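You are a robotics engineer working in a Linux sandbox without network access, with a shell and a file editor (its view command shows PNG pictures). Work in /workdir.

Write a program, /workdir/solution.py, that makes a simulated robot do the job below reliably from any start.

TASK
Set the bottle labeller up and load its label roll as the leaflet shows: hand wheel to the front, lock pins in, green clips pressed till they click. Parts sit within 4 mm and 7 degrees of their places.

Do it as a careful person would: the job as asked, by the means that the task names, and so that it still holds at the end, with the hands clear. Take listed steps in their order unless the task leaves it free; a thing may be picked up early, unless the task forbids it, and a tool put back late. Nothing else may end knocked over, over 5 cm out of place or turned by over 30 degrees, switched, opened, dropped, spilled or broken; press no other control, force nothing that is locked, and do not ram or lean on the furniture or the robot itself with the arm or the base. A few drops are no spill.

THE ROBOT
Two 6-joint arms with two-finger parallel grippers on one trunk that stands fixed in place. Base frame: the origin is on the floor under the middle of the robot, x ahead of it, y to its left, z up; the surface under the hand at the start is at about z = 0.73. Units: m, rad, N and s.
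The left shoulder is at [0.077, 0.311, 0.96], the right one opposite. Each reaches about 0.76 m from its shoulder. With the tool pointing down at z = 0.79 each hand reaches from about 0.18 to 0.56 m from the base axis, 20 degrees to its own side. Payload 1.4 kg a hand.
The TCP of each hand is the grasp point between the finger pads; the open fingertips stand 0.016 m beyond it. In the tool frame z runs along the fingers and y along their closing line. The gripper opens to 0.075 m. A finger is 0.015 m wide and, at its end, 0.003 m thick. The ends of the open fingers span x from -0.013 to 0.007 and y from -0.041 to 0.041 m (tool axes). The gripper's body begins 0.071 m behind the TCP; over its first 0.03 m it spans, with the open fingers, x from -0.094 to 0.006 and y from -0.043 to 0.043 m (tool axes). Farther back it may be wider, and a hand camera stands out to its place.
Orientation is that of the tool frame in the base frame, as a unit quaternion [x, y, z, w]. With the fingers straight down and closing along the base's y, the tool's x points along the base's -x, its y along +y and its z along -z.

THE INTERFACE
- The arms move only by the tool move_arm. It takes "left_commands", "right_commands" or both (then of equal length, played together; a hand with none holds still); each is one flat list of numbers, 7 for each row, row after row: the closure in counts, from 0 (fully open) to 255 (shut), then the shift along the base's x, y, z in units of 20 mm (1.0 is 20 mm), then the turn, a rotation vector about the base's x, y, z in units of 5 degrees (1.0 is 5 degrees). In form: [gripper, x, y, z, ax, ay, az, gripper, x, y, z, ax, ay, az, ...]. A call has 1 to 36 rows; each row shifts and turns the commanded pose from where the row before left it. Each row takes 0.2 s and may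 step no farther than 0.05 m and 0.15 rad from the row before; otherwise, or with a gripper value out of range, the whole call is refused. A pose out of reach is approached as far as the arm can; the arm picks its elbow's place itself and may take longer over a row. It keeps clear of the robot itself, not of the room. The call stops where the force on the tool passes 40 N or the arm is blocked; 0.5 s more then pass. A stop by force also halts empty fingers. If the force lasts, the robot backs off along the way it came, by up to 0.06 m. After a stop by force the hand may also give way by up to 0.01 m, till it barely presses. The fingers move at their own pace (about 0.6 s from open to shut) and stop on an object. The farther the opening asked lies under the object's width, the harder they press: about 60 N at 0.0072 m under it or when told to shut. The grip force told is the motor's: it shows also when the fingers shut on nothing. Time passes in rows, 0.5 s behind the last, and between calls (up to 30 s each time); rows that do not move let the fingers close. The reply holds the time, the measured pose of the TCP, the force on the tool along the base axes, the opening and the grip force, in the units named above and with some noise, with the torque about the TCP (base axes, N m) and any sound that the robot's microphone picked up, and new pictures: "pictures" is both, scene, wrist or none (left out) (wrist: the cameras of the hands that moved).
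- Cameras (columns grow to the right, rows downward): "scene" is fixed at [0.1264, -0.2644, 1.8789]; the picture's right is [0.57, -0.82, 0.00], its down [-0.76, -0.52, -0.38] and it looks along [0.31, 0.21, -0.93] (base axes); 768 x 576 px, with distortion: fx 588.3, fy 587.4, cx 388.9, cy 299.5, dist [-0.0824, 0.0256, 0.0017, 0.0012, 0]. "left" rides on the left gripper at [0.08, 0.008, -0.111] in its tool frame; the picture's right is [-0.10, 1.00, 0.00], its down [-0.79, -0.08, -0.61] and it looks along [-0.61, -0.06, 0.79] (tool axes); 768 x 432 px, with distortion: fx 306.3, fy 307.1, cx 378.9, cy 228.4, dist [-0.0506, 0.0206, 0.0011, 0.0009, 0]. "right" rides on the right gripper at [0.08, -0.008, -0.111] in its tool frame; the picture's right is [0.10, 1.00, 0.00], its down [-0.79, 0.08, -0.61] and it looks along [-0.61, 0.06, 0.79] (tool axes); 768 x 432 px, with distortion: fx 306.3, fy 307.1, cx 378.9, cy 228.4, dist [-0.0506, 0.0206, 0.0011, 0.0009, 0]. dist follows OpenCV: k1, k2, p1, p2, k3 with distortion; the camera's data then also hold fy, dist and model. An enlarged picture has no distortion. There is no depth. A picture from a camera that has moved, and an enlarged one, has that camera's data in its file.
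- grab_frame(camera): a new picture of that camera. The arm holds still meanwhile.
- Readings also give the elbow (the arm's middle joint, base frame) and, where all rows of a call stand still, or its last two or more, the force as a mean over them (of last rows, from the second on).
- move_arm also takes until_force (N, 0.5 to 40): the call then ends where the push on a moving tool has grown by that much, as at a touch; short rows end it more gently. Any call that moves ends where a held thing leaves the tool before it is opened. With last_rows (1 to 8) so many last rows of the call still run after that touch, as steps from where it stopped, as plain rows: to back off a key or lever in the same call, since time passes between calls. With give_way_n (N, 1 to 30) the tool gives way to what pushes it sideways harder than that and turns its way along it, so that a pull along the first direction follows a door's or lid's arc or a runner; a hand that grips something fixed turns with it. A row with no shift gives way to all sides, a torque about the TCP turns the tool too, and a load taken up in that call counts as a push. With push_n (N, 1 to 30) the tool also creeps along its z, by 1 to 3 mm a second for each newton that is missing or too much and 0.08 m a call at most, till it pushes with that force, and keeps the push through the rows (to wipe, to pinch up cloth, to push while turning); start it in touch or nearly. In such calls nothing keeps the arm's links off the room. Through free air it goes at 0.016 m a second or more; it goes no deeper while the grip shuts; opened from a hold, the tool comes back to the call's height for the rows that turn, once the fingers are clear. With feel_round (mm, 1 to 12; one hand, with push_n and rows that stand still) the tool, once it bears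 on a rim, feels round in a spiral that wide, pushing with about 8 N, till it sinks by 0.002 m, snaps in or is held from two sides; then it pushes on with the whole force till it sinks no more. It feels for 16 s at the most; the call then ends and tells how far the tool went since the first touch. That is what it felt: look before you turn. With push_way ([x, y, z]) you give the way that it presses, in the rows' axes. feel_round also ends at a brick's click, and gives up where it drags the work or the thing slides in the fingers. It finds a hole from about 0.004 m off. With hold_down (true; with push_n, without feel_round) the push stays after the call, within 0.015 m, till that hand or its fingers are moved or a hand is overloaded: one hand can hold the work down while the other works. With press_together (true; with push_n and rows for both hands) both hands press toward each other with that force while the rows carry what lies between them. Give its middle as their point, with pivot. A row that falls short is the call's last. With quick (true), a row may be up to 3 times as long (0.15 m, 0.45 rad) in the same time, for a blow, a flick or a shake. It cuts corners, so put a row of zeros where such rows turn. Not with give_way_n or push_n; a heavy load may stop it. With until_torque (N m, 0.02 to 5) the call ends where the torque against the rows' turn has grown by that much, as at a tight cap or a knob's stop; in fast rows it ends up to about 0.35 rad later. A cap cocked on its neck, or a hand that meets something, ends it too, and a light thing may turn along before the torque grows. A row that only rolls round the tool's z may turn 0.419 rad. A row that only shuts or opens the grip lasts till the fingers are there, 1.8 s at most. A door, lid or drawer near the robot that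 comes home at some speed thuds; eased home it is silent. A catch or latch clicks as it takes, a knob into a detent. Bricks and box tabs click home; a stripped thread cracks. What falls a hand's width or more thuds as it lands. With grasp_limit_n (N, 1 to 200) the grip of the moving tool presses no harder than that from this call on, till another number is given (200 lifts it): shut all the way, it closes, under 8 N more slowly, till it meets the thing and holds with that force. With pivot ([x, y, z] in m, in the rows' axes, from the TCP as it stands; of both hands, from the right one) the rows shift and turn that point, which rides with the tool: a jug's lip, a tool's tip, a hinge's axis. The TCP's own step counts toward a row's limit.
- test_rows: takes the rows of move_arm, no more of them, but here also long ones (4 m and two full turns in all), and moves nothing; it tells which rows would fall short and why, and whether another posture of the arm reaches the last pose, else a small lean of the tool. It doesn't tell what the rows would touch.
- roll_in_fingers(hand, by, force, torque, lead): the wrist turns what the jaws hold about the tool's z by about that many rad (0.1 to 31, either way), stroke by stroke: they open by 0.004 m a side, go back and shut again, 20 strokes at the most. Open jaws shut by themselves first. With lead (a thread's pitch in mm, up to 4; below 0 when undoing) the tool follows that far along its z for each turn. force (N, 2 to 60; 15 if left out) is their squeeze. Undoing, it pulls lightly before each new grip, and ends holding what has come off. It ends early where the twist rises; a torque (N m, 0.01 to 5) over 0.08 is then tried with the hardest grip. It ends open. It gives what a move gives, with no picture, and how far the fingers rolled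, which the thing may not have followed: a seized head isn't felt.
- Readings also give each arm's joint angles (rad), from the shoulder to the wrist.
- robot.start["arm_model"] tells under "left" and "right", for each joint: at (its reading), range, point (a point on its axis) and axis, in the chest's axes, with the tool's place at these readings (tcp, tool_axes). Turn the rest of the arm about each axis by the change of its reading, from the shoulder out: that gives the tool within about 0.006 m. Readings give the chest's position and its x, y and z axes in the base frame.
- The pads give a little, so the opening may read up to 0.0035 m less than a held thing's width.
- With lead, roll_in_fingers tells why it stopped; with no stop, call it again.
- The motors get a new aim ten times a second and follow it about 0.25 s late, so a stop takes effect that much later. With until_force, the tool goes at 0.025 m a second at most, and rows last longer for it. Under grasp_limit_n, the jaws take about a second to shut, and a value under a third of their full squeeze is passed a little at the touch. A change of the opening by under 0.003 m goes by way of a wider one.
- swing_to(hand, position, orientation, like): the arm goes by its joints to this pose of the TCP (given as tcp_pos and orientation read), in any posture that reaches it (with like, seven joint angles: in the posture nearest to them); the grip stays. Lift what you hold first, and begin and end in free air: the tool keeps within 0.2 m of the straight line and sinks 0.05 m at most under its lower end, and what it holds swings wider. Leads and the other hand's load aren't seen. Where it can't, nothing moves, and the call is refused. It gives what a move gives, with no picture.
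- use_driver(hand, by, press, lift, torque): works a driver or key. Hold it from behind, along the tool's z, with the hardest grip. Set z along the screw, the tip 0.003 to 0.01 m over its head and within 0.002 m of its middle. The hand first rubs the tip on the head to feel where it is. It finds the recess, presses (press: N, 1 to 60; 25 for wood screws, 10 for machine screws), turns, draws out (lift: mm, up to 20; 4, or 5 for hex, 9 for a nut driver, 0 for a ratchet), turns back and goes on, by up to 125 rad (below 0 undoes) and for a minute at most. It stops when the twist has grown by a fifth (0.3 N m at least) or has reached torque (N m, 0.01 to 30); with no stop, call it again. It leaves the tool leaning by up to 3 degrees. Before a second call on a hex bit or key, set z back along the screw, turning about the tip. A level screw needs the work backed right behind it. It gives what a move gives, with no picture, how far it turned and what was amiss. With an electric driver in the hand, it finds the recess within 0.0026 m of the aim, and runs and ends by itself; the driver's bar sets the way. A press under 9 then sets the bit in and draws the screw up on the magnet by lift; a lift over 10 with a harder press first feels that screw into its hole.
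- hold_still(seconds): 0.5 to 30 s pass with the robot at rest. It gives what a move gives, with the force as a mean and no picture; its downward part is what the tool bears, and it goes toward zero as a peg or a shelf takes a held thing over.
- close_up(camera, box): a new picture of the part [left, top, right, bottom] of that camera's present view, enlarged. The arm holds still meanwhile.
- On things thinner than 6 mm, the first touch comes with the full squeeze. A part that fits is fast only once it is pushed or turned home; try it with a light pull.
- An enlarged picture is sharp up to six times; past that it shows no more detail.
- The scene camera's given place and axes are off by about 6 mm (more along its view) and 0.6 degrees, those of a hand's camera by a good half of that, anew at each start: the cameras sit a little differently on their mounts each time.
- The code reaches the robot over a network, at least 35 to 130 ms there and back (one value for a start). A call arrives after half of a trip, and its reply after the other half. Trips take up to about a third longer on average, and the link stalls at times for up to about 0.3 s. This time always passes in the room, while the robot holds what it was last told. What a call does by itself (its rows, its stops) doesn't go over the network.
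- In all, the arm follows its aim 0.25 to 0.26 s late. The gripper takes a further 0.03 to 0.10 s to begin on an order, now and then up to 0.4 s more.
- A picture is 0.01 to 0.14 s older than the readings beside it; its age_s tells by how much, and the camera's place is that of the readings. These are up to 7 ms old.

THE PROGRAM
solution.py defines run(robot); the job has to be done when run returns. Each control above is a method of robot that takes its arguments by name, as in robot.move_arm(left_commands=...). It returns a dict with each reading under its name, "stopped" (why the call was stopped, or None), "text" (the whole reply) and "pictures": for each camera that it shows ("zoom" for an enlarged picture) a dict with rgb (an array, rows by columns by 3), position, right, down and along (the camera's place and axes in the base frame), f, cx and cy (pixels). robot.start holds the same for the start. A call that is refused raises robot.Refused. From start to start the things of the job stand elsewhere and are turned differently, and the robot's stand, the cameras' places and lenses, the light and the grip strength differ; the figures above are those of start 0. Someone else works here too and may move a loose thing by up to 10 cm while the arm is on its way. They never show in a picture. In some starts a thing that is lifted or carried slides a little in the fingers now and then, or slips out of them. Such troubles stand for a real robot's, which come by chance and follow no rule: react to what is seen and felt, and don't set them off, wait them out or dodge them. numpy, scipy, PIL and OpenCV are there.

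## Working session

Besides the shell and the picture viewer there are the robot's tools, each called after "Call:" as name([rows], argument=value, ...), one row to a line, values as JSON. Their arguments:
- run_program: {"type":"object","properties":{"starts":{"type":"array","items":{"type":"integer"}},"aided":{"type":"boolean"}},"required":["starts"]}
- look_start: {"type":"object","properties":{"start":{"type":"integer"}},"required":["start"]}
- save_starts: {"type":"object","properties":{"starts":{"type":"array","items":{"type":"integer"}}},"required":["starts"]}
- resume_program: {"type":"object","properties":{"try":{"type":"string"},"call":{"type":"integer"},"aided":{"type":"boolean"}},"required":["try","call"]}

Start 0 reads:
t: 0.0
left_tcp_pos: [0.26, 0.4605, 0.9617]
left_orientation: [-0.006, 1.0, -0.008, -0.011]
left_force: [-0.6, 0.6, 0.4]
left_moment: [-0.03, -0.01, 0.02]
left_finger_gap: 0.0748
left_gripper_force: 0.1
left_joint angles: [-0.583, 0.105, 0.0, 1.791, 1.272, 1.571, -0.572]
left_elbow: [0.0988, 0.3261, 1.2209]
right_tcp_pos: [0.2634, -0.4614, 0.9601]
right_orientation: [0.008, 1.0, 0.002, -0.01]
right_force: [-0.5, 0.6, 0.2]
right_moment: [-0.01, 0.02, -0.01]
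right_finger_gap: 0.075
right_gripper_force: 0.0
right_joint angles: [-0.576, 0.11, 0.0, 1.792, 1.258, 1.578, -0.56]
right_elbow: [0.1018, -0.3282, 1.2231]
chest position: [-0.0001, 0.0001, 0.9601]
chest axes: [[1.0, 0.0004, 0.0], [-0.0004, 1.0, 0.0], [0.0, 0.0, 1.0]]
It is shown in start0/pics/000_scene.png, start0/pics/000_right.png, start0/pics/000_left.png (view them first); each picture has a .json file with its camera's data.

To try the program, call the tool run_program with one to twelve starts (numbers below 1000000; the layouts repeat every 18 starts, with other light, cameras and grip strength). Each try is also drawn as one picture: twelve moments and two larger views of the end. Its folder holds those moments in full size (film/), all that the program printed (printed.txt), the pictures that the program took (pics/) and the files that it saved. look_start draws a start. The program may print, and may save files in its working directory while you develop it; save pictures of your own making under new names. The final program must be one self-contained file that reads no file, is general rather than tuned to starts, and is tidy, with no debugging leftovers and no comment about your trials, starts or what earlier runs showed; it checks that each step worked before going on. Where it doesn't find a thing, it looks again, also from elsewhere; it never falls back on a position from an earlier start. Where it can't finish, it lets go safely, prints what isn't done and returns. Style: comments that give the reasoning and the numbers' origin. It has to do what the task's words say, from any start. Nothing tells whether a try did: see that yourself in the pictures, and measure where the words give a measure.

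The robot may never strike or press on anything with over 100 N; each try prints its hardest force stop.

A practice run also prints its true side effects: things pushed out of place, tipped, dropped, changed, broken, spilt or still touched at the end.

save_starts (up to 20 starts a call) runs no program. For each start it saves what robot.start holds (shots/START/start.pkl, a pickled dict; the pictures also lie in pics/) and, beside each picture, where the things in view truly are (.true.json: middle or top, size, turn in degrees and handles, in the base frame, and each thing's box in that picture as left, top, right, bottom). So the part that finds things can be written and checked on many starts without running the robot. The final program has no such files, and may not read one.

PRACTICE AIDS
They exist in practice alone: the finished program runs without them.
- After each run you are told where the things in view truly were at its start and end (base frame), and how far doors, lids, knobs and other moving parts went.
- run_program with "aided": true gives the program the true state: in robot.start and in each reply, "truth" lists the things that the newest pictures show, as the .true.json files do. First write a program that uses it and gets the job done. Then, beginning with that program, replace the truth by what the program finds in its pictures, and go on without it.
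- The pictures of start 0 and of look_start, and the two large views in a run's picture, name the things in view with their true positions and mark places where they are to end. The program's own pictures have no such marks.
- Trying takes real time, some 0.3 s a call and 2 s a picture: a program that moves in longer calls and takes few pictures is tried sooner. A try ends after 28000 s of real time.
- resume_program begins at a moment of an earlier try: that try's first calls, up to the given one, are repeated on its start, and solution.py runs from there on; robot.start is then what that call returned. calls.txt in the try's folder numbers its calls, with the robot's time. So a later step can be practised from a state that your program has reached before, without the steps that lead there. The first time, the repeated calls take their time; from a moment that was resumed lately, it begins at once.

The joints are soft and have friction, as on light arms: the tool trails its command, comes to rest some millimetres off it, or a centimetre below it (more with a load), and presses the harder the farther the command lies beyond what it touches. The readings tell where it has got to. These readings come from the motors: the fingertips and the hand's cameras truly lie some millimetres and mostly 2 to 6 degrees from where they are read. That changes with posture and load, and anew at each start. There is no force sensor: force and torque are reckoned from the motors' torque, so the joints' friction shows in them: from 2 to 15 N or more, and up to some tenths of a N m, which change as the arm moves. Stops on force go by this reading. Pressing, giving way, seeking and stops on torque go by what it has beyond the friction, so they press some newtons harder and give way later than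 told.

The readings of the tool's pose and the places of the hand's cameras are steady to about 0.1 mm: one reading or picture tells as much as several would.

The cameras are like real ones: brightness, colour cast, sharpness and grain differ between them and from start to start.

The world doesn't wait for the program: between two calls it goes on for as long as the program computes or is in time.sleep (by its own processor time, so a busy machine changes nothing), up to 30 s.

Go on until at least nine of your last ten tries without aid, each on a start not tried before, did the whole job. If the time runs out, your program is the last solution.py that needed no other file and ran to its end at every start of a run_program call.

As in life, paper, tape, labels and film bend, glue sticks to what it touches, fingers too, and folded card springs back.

```bash
cd /workdir; ls -laR . | head -60; for f in start0/pics/*.json; do echo $f; cat $f; echo; done; nproc; free -g; python3 -V
```

```text
.:
total 16
drwxr-xr-x  4 agent agent 4096 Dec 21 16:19 .
drwxr-xr-x 22 root  root  4096 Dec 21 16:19 ..
drwxr-xr-x  2 agent agent 4096 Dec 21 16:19 pics
drwxr-xr-x  3 agent agent 4096 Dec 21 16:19 start0

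./pics:
total 8
drwxr-xr-x 2 agent agent 4096 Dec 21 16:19 .
drwxr-xr-x 4 agent agent 4096 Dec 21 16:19 ..

./start0:
total 12
drwxr-xr-x 3 agent agent 4096 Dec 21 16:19 .
drwxr-xr-x 4 agent agent 4096 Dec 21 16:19 ..
drwxr-xr-x 2 agent agent 4096 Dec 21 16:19 pics

./start0/pics:
total 1348
drwxr-xr-x 2 agent agent   4096 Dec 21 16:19 .
drwxr-xr-x 3 agent agent   4096 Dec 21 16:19 ..
-rw-r--r-- 1 agent agent    275 Jan  1  1970 000_left.json
-rw-r--r-- 1 agent agent 376620 Jan  1  1970 000_left.png
-rw-r--r-- 1 agent agent    277 Jan  1  1970 000_right.json
-rw-r--r-- 1 agent agent 380196 Jan  1  1970 000_right.png
-rw-r--r-- 1 agent agent    275 Jan  1  1970 000_scene.json
-rw-r--r-- 1 agent agent 601865 Jan  1  1970 000_scene.png
start0/pics/000_left.json
{"position": [0.1822, 0.4689, 1.0737], "right": [0.0866, 0.9961, -0.0169], "down": [0.802, -0.0597, 0.5943], "along": [0.591, -0.065, -0.8041], "f": 306.3, "cx": 378.9, "cy": 228.4, "fy": 307.1, "dist": [-0.0506, 0.0206, 0.0011, 0.0009, 0], "model": "radial", "age_s": 0.125}
start0/pics/000_right.json
{"position": [0.1857, -0.4679, 1.0725], "right": [-0.0808, 0.9967, 0.0066], "down": [0.8003, 0.0609, 0.5966], "along": [0.5942, 0.0534, -0.8026], "f": 306.3, "cx": 378.9, "cy": 228.4, "fy": 307.1, "dist": [-0.0506, 0.0206, 0.0011, 0.0009, 0], "model": "radial", "age_s": 0.132}
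start0/pics/000_scene.json
{"position": [0.1264, -0.2644, 1.8789], "right": [0.5662, -0.8243, 0.0], "down": [-0.763, -0.5241, -0.3785], "along": [0.312, 0.2143, -0.9256], "f": 588.3, "cx": 388.9, "cy": 299.5, "fy": 587.4, "dist": [-0.0824, 0.0256, 0.0017, 0.0012, 0], "model": "radial", "age_s": 0.123}
2
               total        used        free      shared  buff/cache   available
Mem:               3           0           3           0           0           3
Swap:              0           0           0
Python 3.13.15
```

View /workdir/start0/pics/000_scene.png

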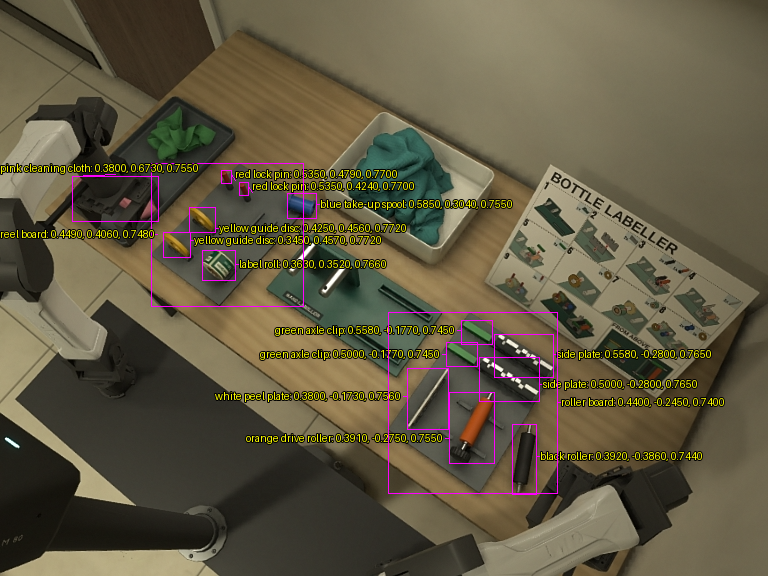

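View /workdir/start0/pics/000_right.png

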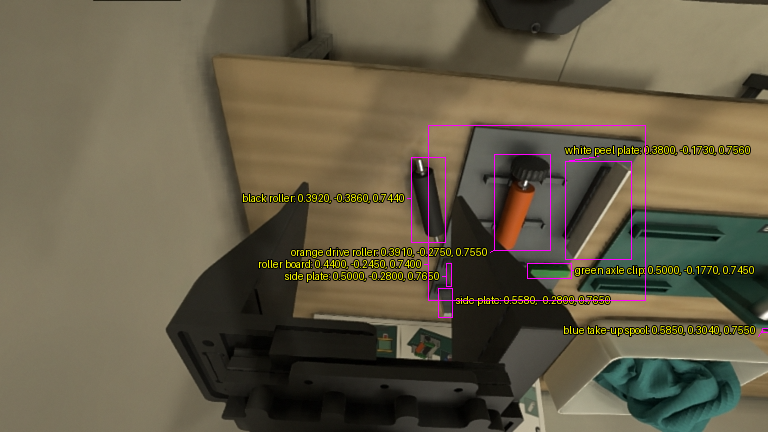

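View /workdir/start0/pics/000_left.png

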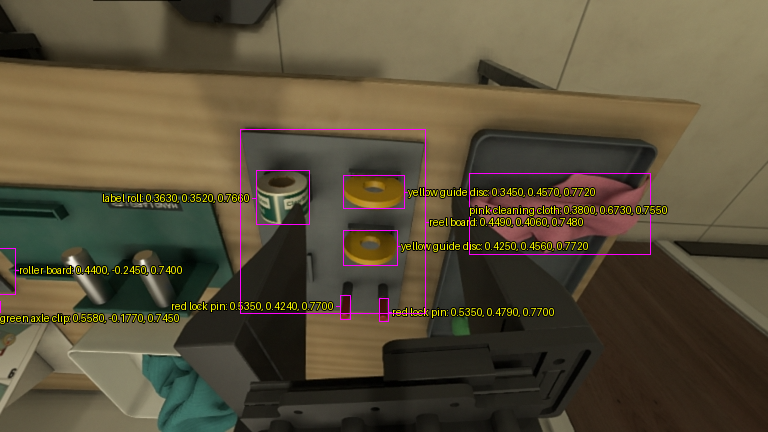

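```bash
cd /workdir; cat > solution.py <<'EOF'
import numpy as np, pickle
from PIL import Image
def run(robot):
    print(robot.start.keys())
    print(robot.start['text'])
    print(robot.start['arm_model'])
    for t in robot.start.get('truth', []): print(t)
    boxes = {'leaf':[480,155,768,400], 'l1':[505,180,625,270], 'l2':[590,215,710,305], 'l3':[640,250,760,340], 'l4':[485,225,605,315], 'l5':[530,265,650,355], 'l6':[590,300,710,390],
      'base':[255,230,455,380], 'reel':[140,155,340,305], 'roller':[370,305,620,495]}
    for k,b in boxes.items():
        r = robot.close_up(camera='scene', box=b)
        print(k, {a:(v.shape if hasattr(v,'shape') else v) for a,v in r['pictures']['zoom'].items()})
EOF
```

```text
(no output)
```

Call:
run_program(starts=[0], aided=true)

```text
start 0: the program ran to its end; ended at 1 s after 10 calls; force stops 0; side effects: none; picture: runs/001_start0/film.png
truly, at the start (base frame, m): yellow guide disc middle [0.345, 0.457, 0.772], turned -91.0 degrees; yellow guide disc middle [0.425, 0.456, 0.772], turned -91.0 degrees; label roll middle [0.363, 0.352, 0.766], turned -91.0 degrees; blue take-up spool middle [0.585, 0.304, 0.755], turned 19.0 degrees; red lock pin middle [0.535, 0.479, 0.77], turned -91.0 degrees; red lock pin middle [0.535, 0.424, 0.77], turned -91.0 degrees; side plate middle [0.5, -0.28, 0.765], turned -90.0 degrees; side plate middle [0.558, -0.28, 0.765], turned -90.0 degrees; orange drive roller middle [0.391, -0.275, 0.755], turned -85.0 degrees; black roller middle [0.392, -0.386, 0.744], turned 110.0 degrees; white peel plate middle [0.38, -0.173, 0.756], turned -90.0 degrees; green axle clip middle [0.5, -0.177, 0.745], turned -90.0 degrees; green axle clip middle [0.558, -0.177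, 0.745], turned -90.0 degrees; reel board middle [0.449, 0.406, 0.748], turned -91.0 degrees; pink cleaning cloth middle [0.38, 0.673, 0.755]; roller board middle [0.44, -0.245, 0.74], turned -90.0 degrees
truly, at the end (base frame, m): yellow guide disc middle [0.345, 0.457, 0.772], turned -91.0 degrees; yellow guide disc middle [0.425, 0.456, 0.772], turned -91.0 degrees; label roll middle [0.363, 0.352, 0.766], turned -91.0 degrees; blue take-up spool middle [0.585, 0.304, 0.755], turned 19.0 degrees; red lock pin middle [0.535, 0.479, 0.77], turned -91.0 degrees; red lock pin middle [0.535, 0.424, 0.77], turned -91.0 degrees; side plate middle [0.5, -0.28, 0.765], turned -90.0 degrees; side plate middle [0.558, -0.28, 0.765], turned -90.0 degrees; orange drive roller middle [0.391, -0.275, 0.755], turned -85.0 degrees; black roller middle [0.392, -0.386, 0.744], turned 110.0 degrees; white peel plate middle [0.38, -0.173, 0.756], turned -90.0 degrees; green axle clip middle [0.5, -0.177, 0.745], turned -90.0 degrees; green axle clip middle [0.558, -0.177, 0.745], turned -90.0 degrees; reel board middle [0.449, 0.406, 0.748], turned -91.0 degrees; pink cleaning cloth middle [0.38, 0.673, 0.755]; roller board middle [0.44, -0.245, 0.74], turned -90.0 degrees
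779]}
{'name': 'black roller', 'centre': [0.392, -0.386, 0.744], 'size': [0.028, 0.132, 0.028], 'yaw': 110.0, 'tilt': 0, 'foot_top_z': [0.73, 0.758]}
{'name': 'white peel plate', 'centre': [0.38, -0.173, 0.756], 'size': [0.004, 0.136, 0.036], 'yaw': -90.0, 'tilt': 0, 'foot_top_z': [0.738, 0.774]}
{'name': 'green axle clip', 'centre': [0.5, -0.177, 0.745], 'size': [0.064, 0.015, 0.015], 'yaw': -90.0, 'tilt': 0, 'foot_top_z': [0.738, 0.753]}
{'name': 'green axle clip', 'centre': [0.558, -0.177, 0.745], 'size': [0.064, 0.015, 0.015], 'yaw': -90.0, 'tilt': 0, 'foot_top_z': [0.738, 0.753]}
{'name': 'reel board', 'centre': [0.449, 0.406, 0.748], 'size': [0.21, 0.3, 0.036], 'yaw': -91.0, 'tilt': 0, 'foot_top_z': [0.73, 0.766]}
{'name': 'pink cleaning cloth', 'centre': [0.38, 0.673, 0.755], 'corners': [[0.321, 0.794, 0.739], [0.353, 0.579, 0.767], [0.389, 0.57, 0.747], [0.399, 0.791, 0.757]], 'top_z': 0.782}
{'name': 'roller board', 'centre': [0.44, -0.245, 0.74], 'size': [0.21, 0.3, 0.021], 'yaw': -90.0, 'tilt': 0, 'foot_top_z': [0.73, 0.751]}
leaf {'position': (3,), 'right': (3,), 'down': (3,), 'along': (3,), 'f': 1335.0, 'cx': -164.8, 'cy': 341.3, 'age_s': 0.123, 'rgb': (576, 768, 3)}
l1 {'position': (3,), 'right': (3,), 'down': (3,), 'along': (3,), 'f': 3664.7, 'cx': -725.6, 'cy': 759.6, 'age_s': 0.106, 'rgb': (576, 768, 3)}
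l2 {'position': (3,), 'right': (3,), 'down': (3,), 'along': (3,), 'f': 3587.4, 'cx': -1236.6, 'cy': 536.7, 'age_s': 0.109, 'rgb': (576, 768, 3)}
l3 {'position': (3,), 'right': (3,), 'down': (3,), 'along': (3,), 'f': 3540.2, 'cx': -1530.7, 'cy': 318.5, 'age_s': 0.126, 'rgb': (576, 768, 3)}
l4 {'position': (3,), 'right': (3,), 'down': (3,), 'along': (3,), 'f': 3693.8, 'cx': -604.2, 'cy': 476.5, 'age_s': 0.119, 'rgb': (576, 768, 3)}
l5 {'position': (3,), 'right': (3,), 'down': (3,), 'along': (3,), 'f': 3664.7, 'cx': -882.3, 'cy': 222.9, 'age_s': 0.122, 'rgb': (576, 768, 3)}
l6 {'position': (3,), 'right': (3,), 'down': (3,), 'along': (3,), 'f': 3597.5, 'cx': -1240.0, 'cy': 4.9, 'age_s': 0.105, 'rgb': (576, 768, 3)}
base {'position': (3,), 'right': (3,), 'down': (3,), 'along': (3,), 'f': 2243.0, 'cx': 514.6, 'cy': 267.2, 'age_s': 0.132, 'rgb': (576, 768, 3)}
reel {'position': (3,), 'right': (3,), 'down': (3,), 'along': (3,), 'f': 2199.4, 'cx': 950.9, 'cy': 554.5, 'age_s': 0.135, 'rgb': (576, 768, 3)}
roller {'position': (3,), 'right': (3,), 'down': (3,), 'along': (3,), 'f': 1748.2, 'cx': 62.8, 'cy': -16.2, 'age_s': 0.118, 'rgb': (576, 768, 3)}
```

Call:
save_starts(starts=[0,1,2,3,4,5,6,7,8,9,10,11,12,13,14,15,16,17])

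```text
shots/0: start.pkl, pics/000_scene.true.json, pics/000_right.true.json, pics/000_left.true.json
shots/1: start.pkl, pics/000_scene.true.json, pics/000_right.true.json, pics/000_left.true.json
shots/2: start.pkl, pics/000_scene.true.json, pics/000_right.true.json, pics/000_left.true.json
shots/3: start.pkl, pics/000_scene.true.json, pics/000_right.true.json, pics/000_left.true.json
shots/4: start.pkl, pics/000_scene.true.json, pics/000_right.true.json, pics/000_left.true.json
shots/5: start.pkl, pics/000_scene.true.json, pics/000_right.true.json, pics/000_left.true.json
shots/6: start.pkl, pics/000_scene.true.json, pics/000_right.true.json, pics/000_left.true.json
shots/7: start.pkl, pics/000_scene.true.json, pics/000_right.true.json, pics/000_left.true.json
shots/8: start.pkl, pics/000_scene.true.json, pics/000_right.true.json, pics/000_left.true.json
shots/9: start.pkl, pics/000_scene.true.json, pics/000_right.true.json, pics/000_left.true.json
shots/10: start.pkl, pics/000_scene.true.json, pics/000_right.true.json, pics/000_left.true.json
shots/11: start.pkl, pics/000_scene.true.json, pics/000_right.true.json, pics/000_left.true.json
shots/12: start.pkl, pics/000_scene.true.json, pics/000_right.true.json, pics/000_left.true.json
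shots/13: start.pkl, pics/000_scene.true.json, pics/000_right.true.json, pics/000_left.true.json
shots/14: start.pkl, pics/000_scene.true.json, pics/000_right.true.json, pics/000_left.true.json
shots/15: start.pkl, pics/000_scene.true.json, pics/000_right.true.json, pics/000_left.true.json
shots/16: start.pkl, pics/000_scene.true.json, pics/000_right.true.json, pics/000_left.true.json
shots/17: start.pkl, pics/000_scene.true.json, pics/000_right.true.json, pics/000_left.true.json
```

```bash
cd /workdir; ls -R runs | head -60; cat runs/001_start0/printed.txt | head -80; cat runs/001_start0/calls.txt; cat shots/0/pics/000_scene.true.json
```

```text
runs:
001_start0

runs/001_start0:
calls.txt
film
film.png
pics
printed.txt
solution.py

runs/001_start0/film:
00_0s.png
01_0s.png
02_0s.png
03_0s.png
04_0s.png
05_0s.png
06_1s.png
07_1s.png
08_1s.png
09_1s.png
10_1s.png
11_1s.png

runs/001_start0/pics:
000_left.json
000_left.png
000_right.json
000_right.png
000_scene.json
000_scene.png
001_zoom.json
001_zoom.png
002_zoom.json
002_zoom.png
003_zoom.json
003_zoom.png
004_zoom.json
004_zoom.png
005_zoom.json
005_zoom.png
006_zoom.json
006_zoom.png
007_zoom.json
007_zoom.png
008_zoom.json
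008_zoom.png
009_zoom.json
009_zoom.png
010_zoom.json
010_zoom.png
dict_keys(['stopped', 'text', 't', 'left_tcp_pos', 'left_orientation', 'left_force', 'left_moment', 'left_finger_gap', 'left_gripper_force', 'left_joint angles', 'left_elbow', 'right_tcp_pos', 'right_orientation', 'right_force', 'right_moment', 'right_finger_gap', 'right_gripper_force', 'right_joint angles', 'right_elbow', 'chest position', 'chest axes', 'truth', 'pictures', 'arm_model'])
t: 0.0
left_tcp_pos: [0.26, 0.4605, 0.9617]
left_orientation: [-0.006, 1.0, -0.008, -0.011]
left_force: [-0.6, 0.6, 0.4]
left_moment: [-0.03, -0.01, 0.02]
left_finger_gap: 0.0748
left_gripper_force: 0.1
left_joint angles: [-0.583, 0.105, 0.0, 1.791, 1.272, 1.571, -0.572]
left_elbow: [0.0988, 0.3261, 1.2209]
right_tcp_pos: [0.2634, -0.4614, 0.9601]
right_orientation: [0.008, 1.0, 0.002, -0.01]
right_force: [-0.5, 0.6, 0.2]
right_moment: [-0.01, 0.02, -0.01]
right_finger_gap: 0.075
right_gripper_force: 0.0
right_joint angles: [-0.576, 0.11, 0.0, 1.792, 1.258, 1.578, -0.56]
right_elbow: [0.1018, -0.3282, 1.2231]
chest position: [-0.0001, 0.0001, 0.9601]
chest axes: [[1.0, 0.0004, 0.0], [-0.0004, 1.0, 0.0], [0.0, 0.0, 1.0]]
{'left': {'at': [-0.58329, 0.10542, 0.0, 1.79106, 1.27252, 1.5701, -0.57194], 'range': [[-2.58309, 3.01942], [-1.53589, 2.05949], [0.0, 0.0], [0.03491, 3.05433], [-1.53589, 1.53589], [0.03491, 3.10669], [-2.05949, 2.05949]], 'point': [[0.06, 0.3, -0.0409], [0.0767, 0.311, 0.0], [0.0767, 0.311, 0.0], [0.0999, 0.3263, 0.2625], [0.3096, 0.4647, 0.241], [0.3409, 0.4854, 0.1659], [0.3071, 0.4631, 0.1317]], 'axis': [[0.0, 0.0, -1.0], [-0.5508, 0.8346, 0.0], [0.0, 0.0, 0.0], [-0.5508, 0.8346, 0.0], [-0.5508, 0.8346, 0.0], [0.8343, 0.5506, -0.0273], [0.0225, 0.0156, 0.9996]], 'slides': [False, False, False, False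, False, False, False], 'tcp': [0.2602, 0.4605, 0.0018], 'tool_axes': [[-0.9997, -0.0112, 0.0227], [-0.0116, 0.9998, -0.0153], [-0.0225, -0.0156, -0.9996]]}, 'right': {'at': [-0.57631, 0.10961, 0.0, 1.7921, 1.25838, 1.57778, -0.5599], 'range': [[-2.58309, 3.01942], [-1.53589, 2.05949], [0.0, 0.0], [0.03491, 3.05433], [-1.53589, 1.53589], [0.03491, 3.10669], [-2.05949, 2.05949]], 'point': [[0.06, -0.3, -0.0409], [0.0768, -0.3109, 0.0], [0.0768, -0.3109, 0.0], [0.101, -0.3266, 0.2624], [0.3116, -0.4635, 0.2396], [0.3436, -0.4843, 0.1648], [0.3098, -0.4626, 0.1303]], 'axis': [[0.0, 0.0, 1.0], [0.5449, 0.8385, 0.0], [0.0, 0.0, 0.0], [0.5449, 0.8385, 0.0], [0.5449, 0.8385, 0.0], [-0.8384, 0.5448, 0.0186], [-0.0194, 0.0042, -0.9998]], 'slides': [False, False, False, False, False, False, False], 'tcp': [0.2632, -0.4613, 0.0002], 'tool_axes': [[-0.9997, 0.0162, 0.0195], [0.0163, 0.9999, 0.0039], [-0.0194, 0.0042, -0.9998]]}}
{'name': 'yellow guide disc', 'centre': [0.345, 0.457, 0.772], 'size': [0.068, 0.008, 0.068], 'yaw': -91.0, 'tilt': 0, 'foot_top_z': [0.738, 0.806]}
{'name': 'yellow guide disc', 'centre': [0.425, 0.456, 0.772], 'size': [0.068, 0.008, 0.068], 'yaw': -91.0, 'tilt': 0, 'foot_top_z': [0.738, 0.806]}
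{'name': 'label roll', 'centre': [0.363, 0.352, 0.766], 'size': [0.056, 0.04, 0.056], 'yaw': -91.0, 'tilt': 0, 'foot_top_z': [0.738, 0.794]}
{'name': 'blue take-up spool', 'centre': [0.585, 0.304, 0.755], 'size': [0.04, 0.056, 0.04], 'yaw': 19.0, 'tilt': 8, 'foot_top_z': [0.731, 0.779]}
{'name': 'red lock pin', 'centre': [0.535, 0.479, 0.77], 'size': [0.013, 0.013, 0.06], 'yaw': -91.0, 'tilt': 0, 'foot_top_z': [0.74, 0.8]}
{'name': 'red lock pin', 'centre': [0.535, 0.424, 0.77], 'size': [0.013, 0.013, 0.06], 'yaw': -91.0, 'tilt': 0, 'foot_top_z': [0.74, 0.8]}
{'name': 'side plate', 'centre': [0.5, -0.28, 0.765], 'size': [0.12, 0.008, 0.055], 'yaw': -90.0, 'tilt': 0, 'foot_top_z': [0.738, 0.793]}
{'name': 'side plate', 'centre': [0.558, -0.28, 0.765], 'size': [0.12, 0.008, 0.055], 'yaw': -90.0, 'tilt': 0, 'foot_top_z': [0.738, 0.793]}
{'name': 'orange drive roller', 'centre': [0.391, -0.275, 0.755], 'size': [0.039, 0.146, 0.039], 'yaw': -85.0, 'tilt': 3, 'foot_top_z': [0.731, 0.779]}
{'name': 'black roller', 'centre': [0.392, -0.386, 0.744], 'size': [0.028, 0.132, 0.028], 'yaw': 110.0, 'tilt': 0, 'foot_top_z': [0.73, 0.758]}
{'name': 'white peel plate', 'centre': [0.38, -0.173, 0.756], 'size': [0.004, 0.136, 0.036], 'yaw': -90.0, 'tilt': 0, 'foot_top_z': [0.738, 0.774]}
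{'name': 'green axle clip', 'centre': [0.5, -0.177, 0.745], 'size': [0.064, 0.015, 0.015], 'yaw': -90.0, 'tilt': 0, 'foot_top_z': [0.738, 0.753]}
{'name': 'green axle clip', 'centre': [0.558, -0.177, 0.745], 'size': [0.064, 0.015, 0.015], 'yaw': -90.0, 'tilt': 0, 'foot_top_z': [0.738, 0.753]}
{'name': 'reel board', 'centre': [0.449, 0.406, 0.748], 'size': [0.21, 0.3, 0.036], 'yaw': -91.0, 'tilt': 0, 'foot_top_z': [0.73, 0.766]}
{'name': 'pink cleaning cloth', 'centre': [0.38, 0.673, 0.755], 'corners': [[0.321, 0.794, 0.739], [0.353, 0.579, 0.767], [0.389, 0.57, 0.747], [0.399, 0.791, 0.757]], 'top_z': 0.782}
{'name': 'roller board', 'centre': [0.44, -0.245, 0.74], 'size': [0.21, 0.3, 0.021], 'yaw': -90.0, 'tilt': 0, 'foot_top_z': [0.73, 0.751]}
leaf {'position': (3,), 'right': (3,), 'down': (3,), 'along': (3,), 'f': 1335.0, 'cx': -164.8, 'cy': 341.3, 'age_s': 0.123, 'rgb': (576, 768, 3)}
l1 {'position': (3,), 'right': (3,), 'down': (3,), 'along': (3,), 'f': 3664.7, 'cx': -725.6, 'cy': 759.6, 'age_s': 0.106, 'rgb': (576, 768, 3)}
l2 {'position': (3,), 'right': (3,), 'down': (3,), 'along': (3,), 'f': 3587.4, 'cx': -1236.6, 'cy': 536.7, 'age_s': 0.109, 'rgb': (576, 768, 3)}
l3 {'position': (3,), 'right': (3,), 'down': (3,), 'along': (3,), 'f': 3540.2, 'cx': -1530.7, 'cy': 318.5, 'age_s': 0.126, 'rgb': (576, 768, 3)}
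l4 {'position': (3,), 'right': (3,), 'down': (3,), 'along': (3,), 'f': 3693.8, 'cx': -604.2, 'cy': 476.5, 'age_s': 0.119, 'rgb': (576, 768, 3)}
l5 {'position': (3,), 'right': (3,), 'down': (3,), 'along': (3,), 'f': 3664.7, 'cx': -882.3, 'cy': 222.9, 'age_s': 0.122, 'rgb': (576, 768, 3)}
l6 {'position': (3,), 'right': (3,), 'down': (3,), 'along': (3,), 'f': 3597.5, 'cx': -1240.0, 'cy': 4.9, 'age_s': 0.105, 'rgb': (576, 768, 3)}
base {'position': (3,), 'right': (3,), 'down': (3,), 'along': (3,), 'f': 2243.0, 'cx': 514.6, 'cy': 267.2, 'age_s': 0.132, 'rgb': (576, 768, 3)}
reel {'position': (3,), 'right': (3,), 'down': (3,), 'along': (3,), 'f': 2199.4, 'cx': 950.9, 'cy': 554.5, 'age_s': 0.135, 'rgb': (576, 768, 3)}
roller {'position': (3,), 'right': (3,), 'down': (3,), 'along': (3,), 'f': 1748.2, 'cx': 62.8, 'cy': -16.2, 'age_s': 0.118, 'rgb': (576, 768, 3)}
1 0.1 s close_up
2 0.1 s close_up
3 0.2 s close_up
4 0.3 s close_up
5 0.3 s close_up
6 0.4 s close_up
7 0.5 s close_up
8 0.5 s close_up
9 0.6 s close_up
10 0.6 s close_up
{"time_s": 0.0, "things": [{"name": "yellow guide disc", "centre": [0.345, 0.457, 0.772], "size": [0.068, 0.008, 0.068], "yaw": -91.0, "tilt": 0, "foot_top_z": [0.738, 0.806], "box": [163, 232, 190, 257]}, {"name": "yellow guide disc", "centre": [0.425, 0.456, 0.772], "size": [0.068, 0.008, 0.068], "yaw": -91.0, "tilt": 0, "foot_top_z": [0.738, 0.806], "box": [189, 207, 215, 232]}, {"name": "label roll", "centre": [0.363, 0.352, 0.766], "size": [0.056, 0.04, 0.056], "yaw": -91.0, "tilt": 0, "foot_top_z": [0.738, 0.794], "box": [202, 250, 235, 280]}, {"name": "blue take-up spool", "centre": [0.585, 0.304, 0.755], "size": [0.04, 0.056, 0.04], "yaw": 19.0, "tilt": 8, "foot_top_z": [0.731, 0.779], "box": [287, 193, 316, 218]}, {"name": "red lock pin", "centre":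 [0.535, 0.479, 0.77], "size": [0.013, 0.013, 0.06], "yaw": -91.0, "tilt": 0, "foot_top_z": [0.74, 0.8], "box": [221, 170, 231, 183]}, {"name": "red lock pin", "centre": [0.535, 0.424, 0.77], "size": [0.013, 0.013, 0.06], "yaw": -91.0, "tilt": 0, "foot_top_z": [0.74, 0.8], "box": [239, 182, 248, 195]}, {"name": "side plate", "centre": [0.5, -0.28, 0.765], "size": [0.12, 0.008, 0.055], "yaw": -90.0, "tilt": 0, "foot_top_z": [0.738, 0.793], "box": [479, 357, 539, 401]}, {"name": "side plate", "centre": [0.558, -0.28, 0.765], "size": [0.12, 0.008, 0.055], "yaw": -90.0, "tilt": 0, "foot_top_z": [0.738, 0.793], "box": [494, 334, 553, 377]}, {"name": "orange drive roller", "centre": [0.391, -0.275, 0.755], "size": [0.039, 0.146, 0.039], "yaw": -85.0, "tilt": 3, "foot_top_z": [0.731, 0.779], "box": [449, 392, 494, 463]}, {"name": "black roller", "centre": [0.392, -0.386, 0.744], "size": [0.028, 0.132, 0.028], "yaw": 110.0, "tilt": 0, "foot_top_z": [0.73, 0.758], "box": [512, 424, 536, 494]}, {"name": "white peel plate", "centre": [0.38, -0.173, 0.756], "size": [0.004, 0.136, 0.036], "yaw": -90.0, "tilt": 0, "foot_top_z": [0.738, 0.774], "box": [407, 368, 448, 429]}, {"name": "green axle clip", "centre": [0.5, -0.177, 0.745], "size": [0.064, 0.015, 0.015], "yaw": -90.0, "tilt": 0, "foot_top_z": [0.738, 0.753], "box": [446, 342, 477, 366]}, {"name": "green axle clip", "centre": [0.558, -0.177, 0.745], "size": [0.064, 0.015, 0.015], "yaw": -90.0, "tilt": 0, "foot_top_z": [0.738, 0.753], "box": [461, 320, 492, 344]}, {"name": "reel board", "centre": [0.449, 0.406, 0.748], "size": [0.21, 0.3, 0.036], "yaw": -91.0, "tilt": 0, "foot_top_z": [0.73, 0.766], "box": [151, 163, 303, 306]}, {"name": "pink cleaning cloth", "centre": [0.38, 0.673, 0.755], "corners": [[0.321, 0.794, 0.739], [0.353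, 0.579, 0.767], [0.389, 0.57, 0.747], [0.399, 0.791, 0.757]], "top_z": 0.782, "box": [72, 176, 158, 221]}, {"name": "roller board", "centre": [0.44, -0.245, 0.74], "size": [0.21, 0.3, 0.021], "yaw": -90.0, "tilt": 0, "foot_top_z": [0.73, 0.751], "box": [388, 312, 557, 493]}]}
```

View /workdir/runs/001_start0/film.png

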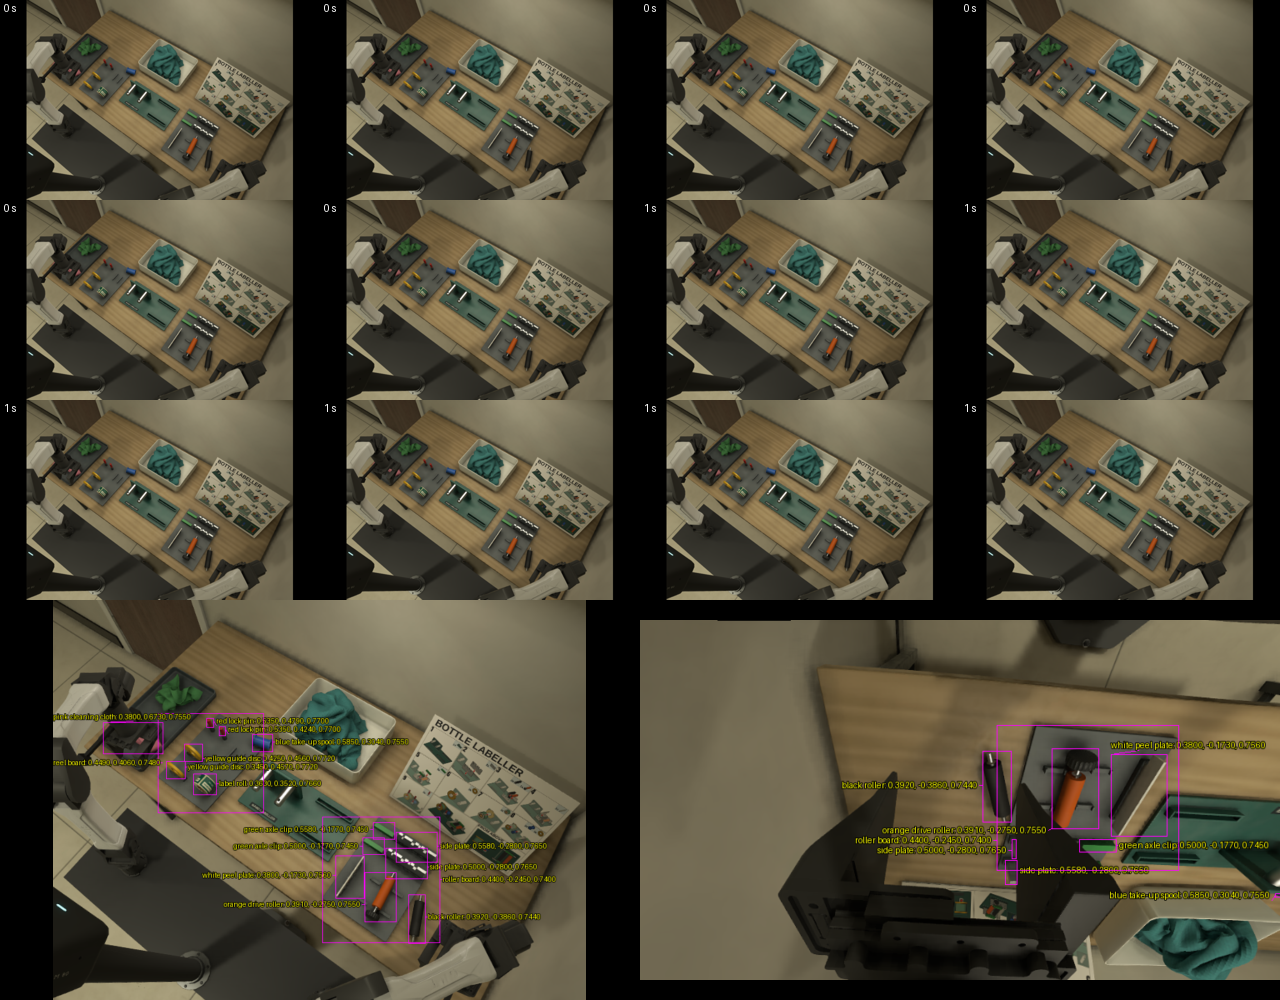

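View /workdir/runs/001_start0/pics/001_zoom.png

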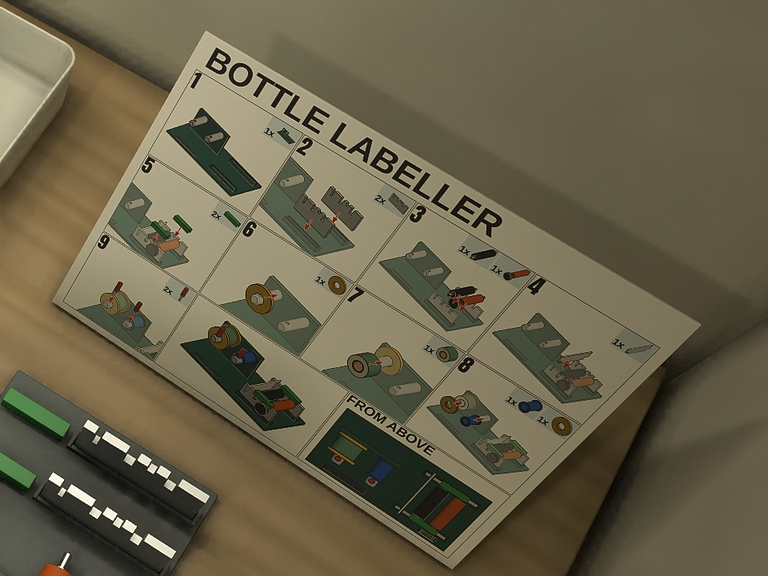

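View /workdir/runs/001_start0/pics/008_zoom.png

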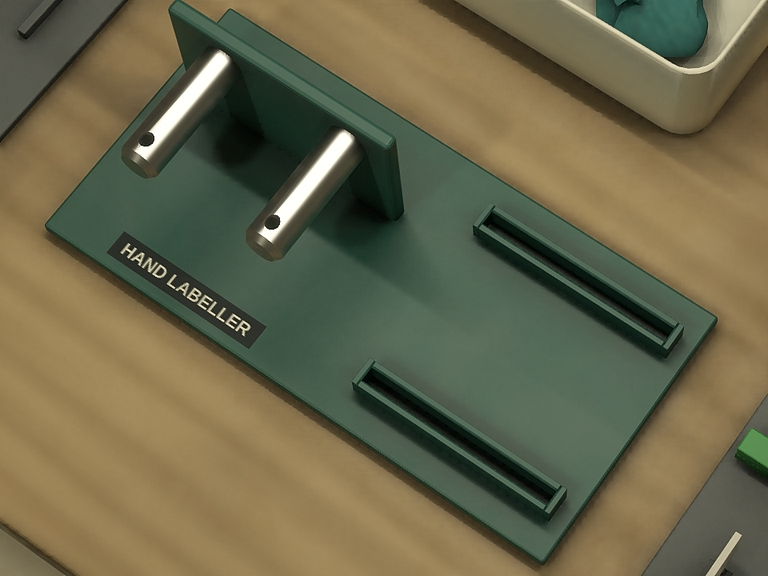

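View /workdir/runs/001_start0/pics/009_zoom.png

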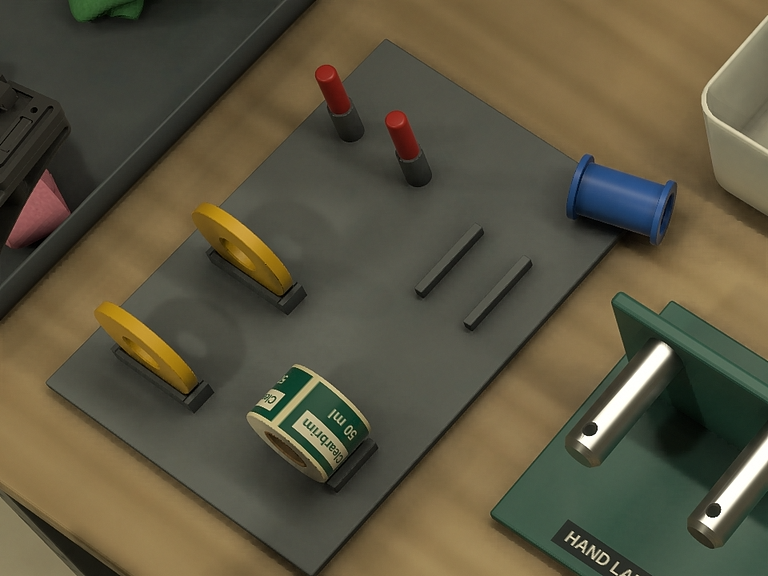

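View /workdir/runs/001_start0/pics/010_zoom.png

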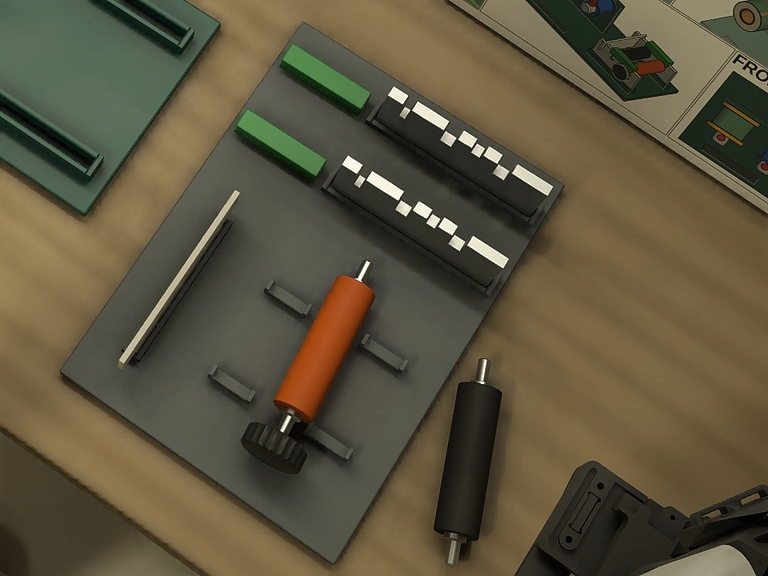

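```bash
cd /workdir; cat > rect.py <<'EOF'
import numpy as np, cv2, json
# rectify the leaflet from the zoomed pictures
P='runs/001_start0/pics/'
def K(n):
    j=json.load(open(P+n+'.json')); return np.array([[j['f'],0,j['cx']],[0,j['f'],j['cy']],[0,0,1]])
src=np.float32([[205,31],[700,324],[453,568],[52,301]])
W,H=1900,1400
dst=np.float32([[0,0],[W,0],[W,H],[0,H]])
Hm=cv2.getPerspectiveTransform(src,dst)
out=cv2.warpPerspective(cv2.imread(P+'001_zoom.png'),Hm,(W,H),flags=cv2.INTER_CUBIC)
for n in ['002','003','004','005','006','007']:
    im=cv2.imread(P+n+'_zoom.png')
    M=Hm@K('001_zoom')@np.linalg.inv(K(n+'_zoom'))
    w=cv2.warpPerspective(im,M,(W,H),flags=cv2.INTER_CUBIC)
    m=cv2.warpPerspective(np.ones(im.shape[:2],np.uint8),M,(W,H))
    m=cv2.erode(m,np.ones((7,7)))
    out[m>0]=w[m>0]
out=np.clip(out*1.5,0,255).astype(np.uint8)
cv2.imwrite('pics/leaf.png',out)
EOF
python3 rect.py
```

```text
(no output)
```

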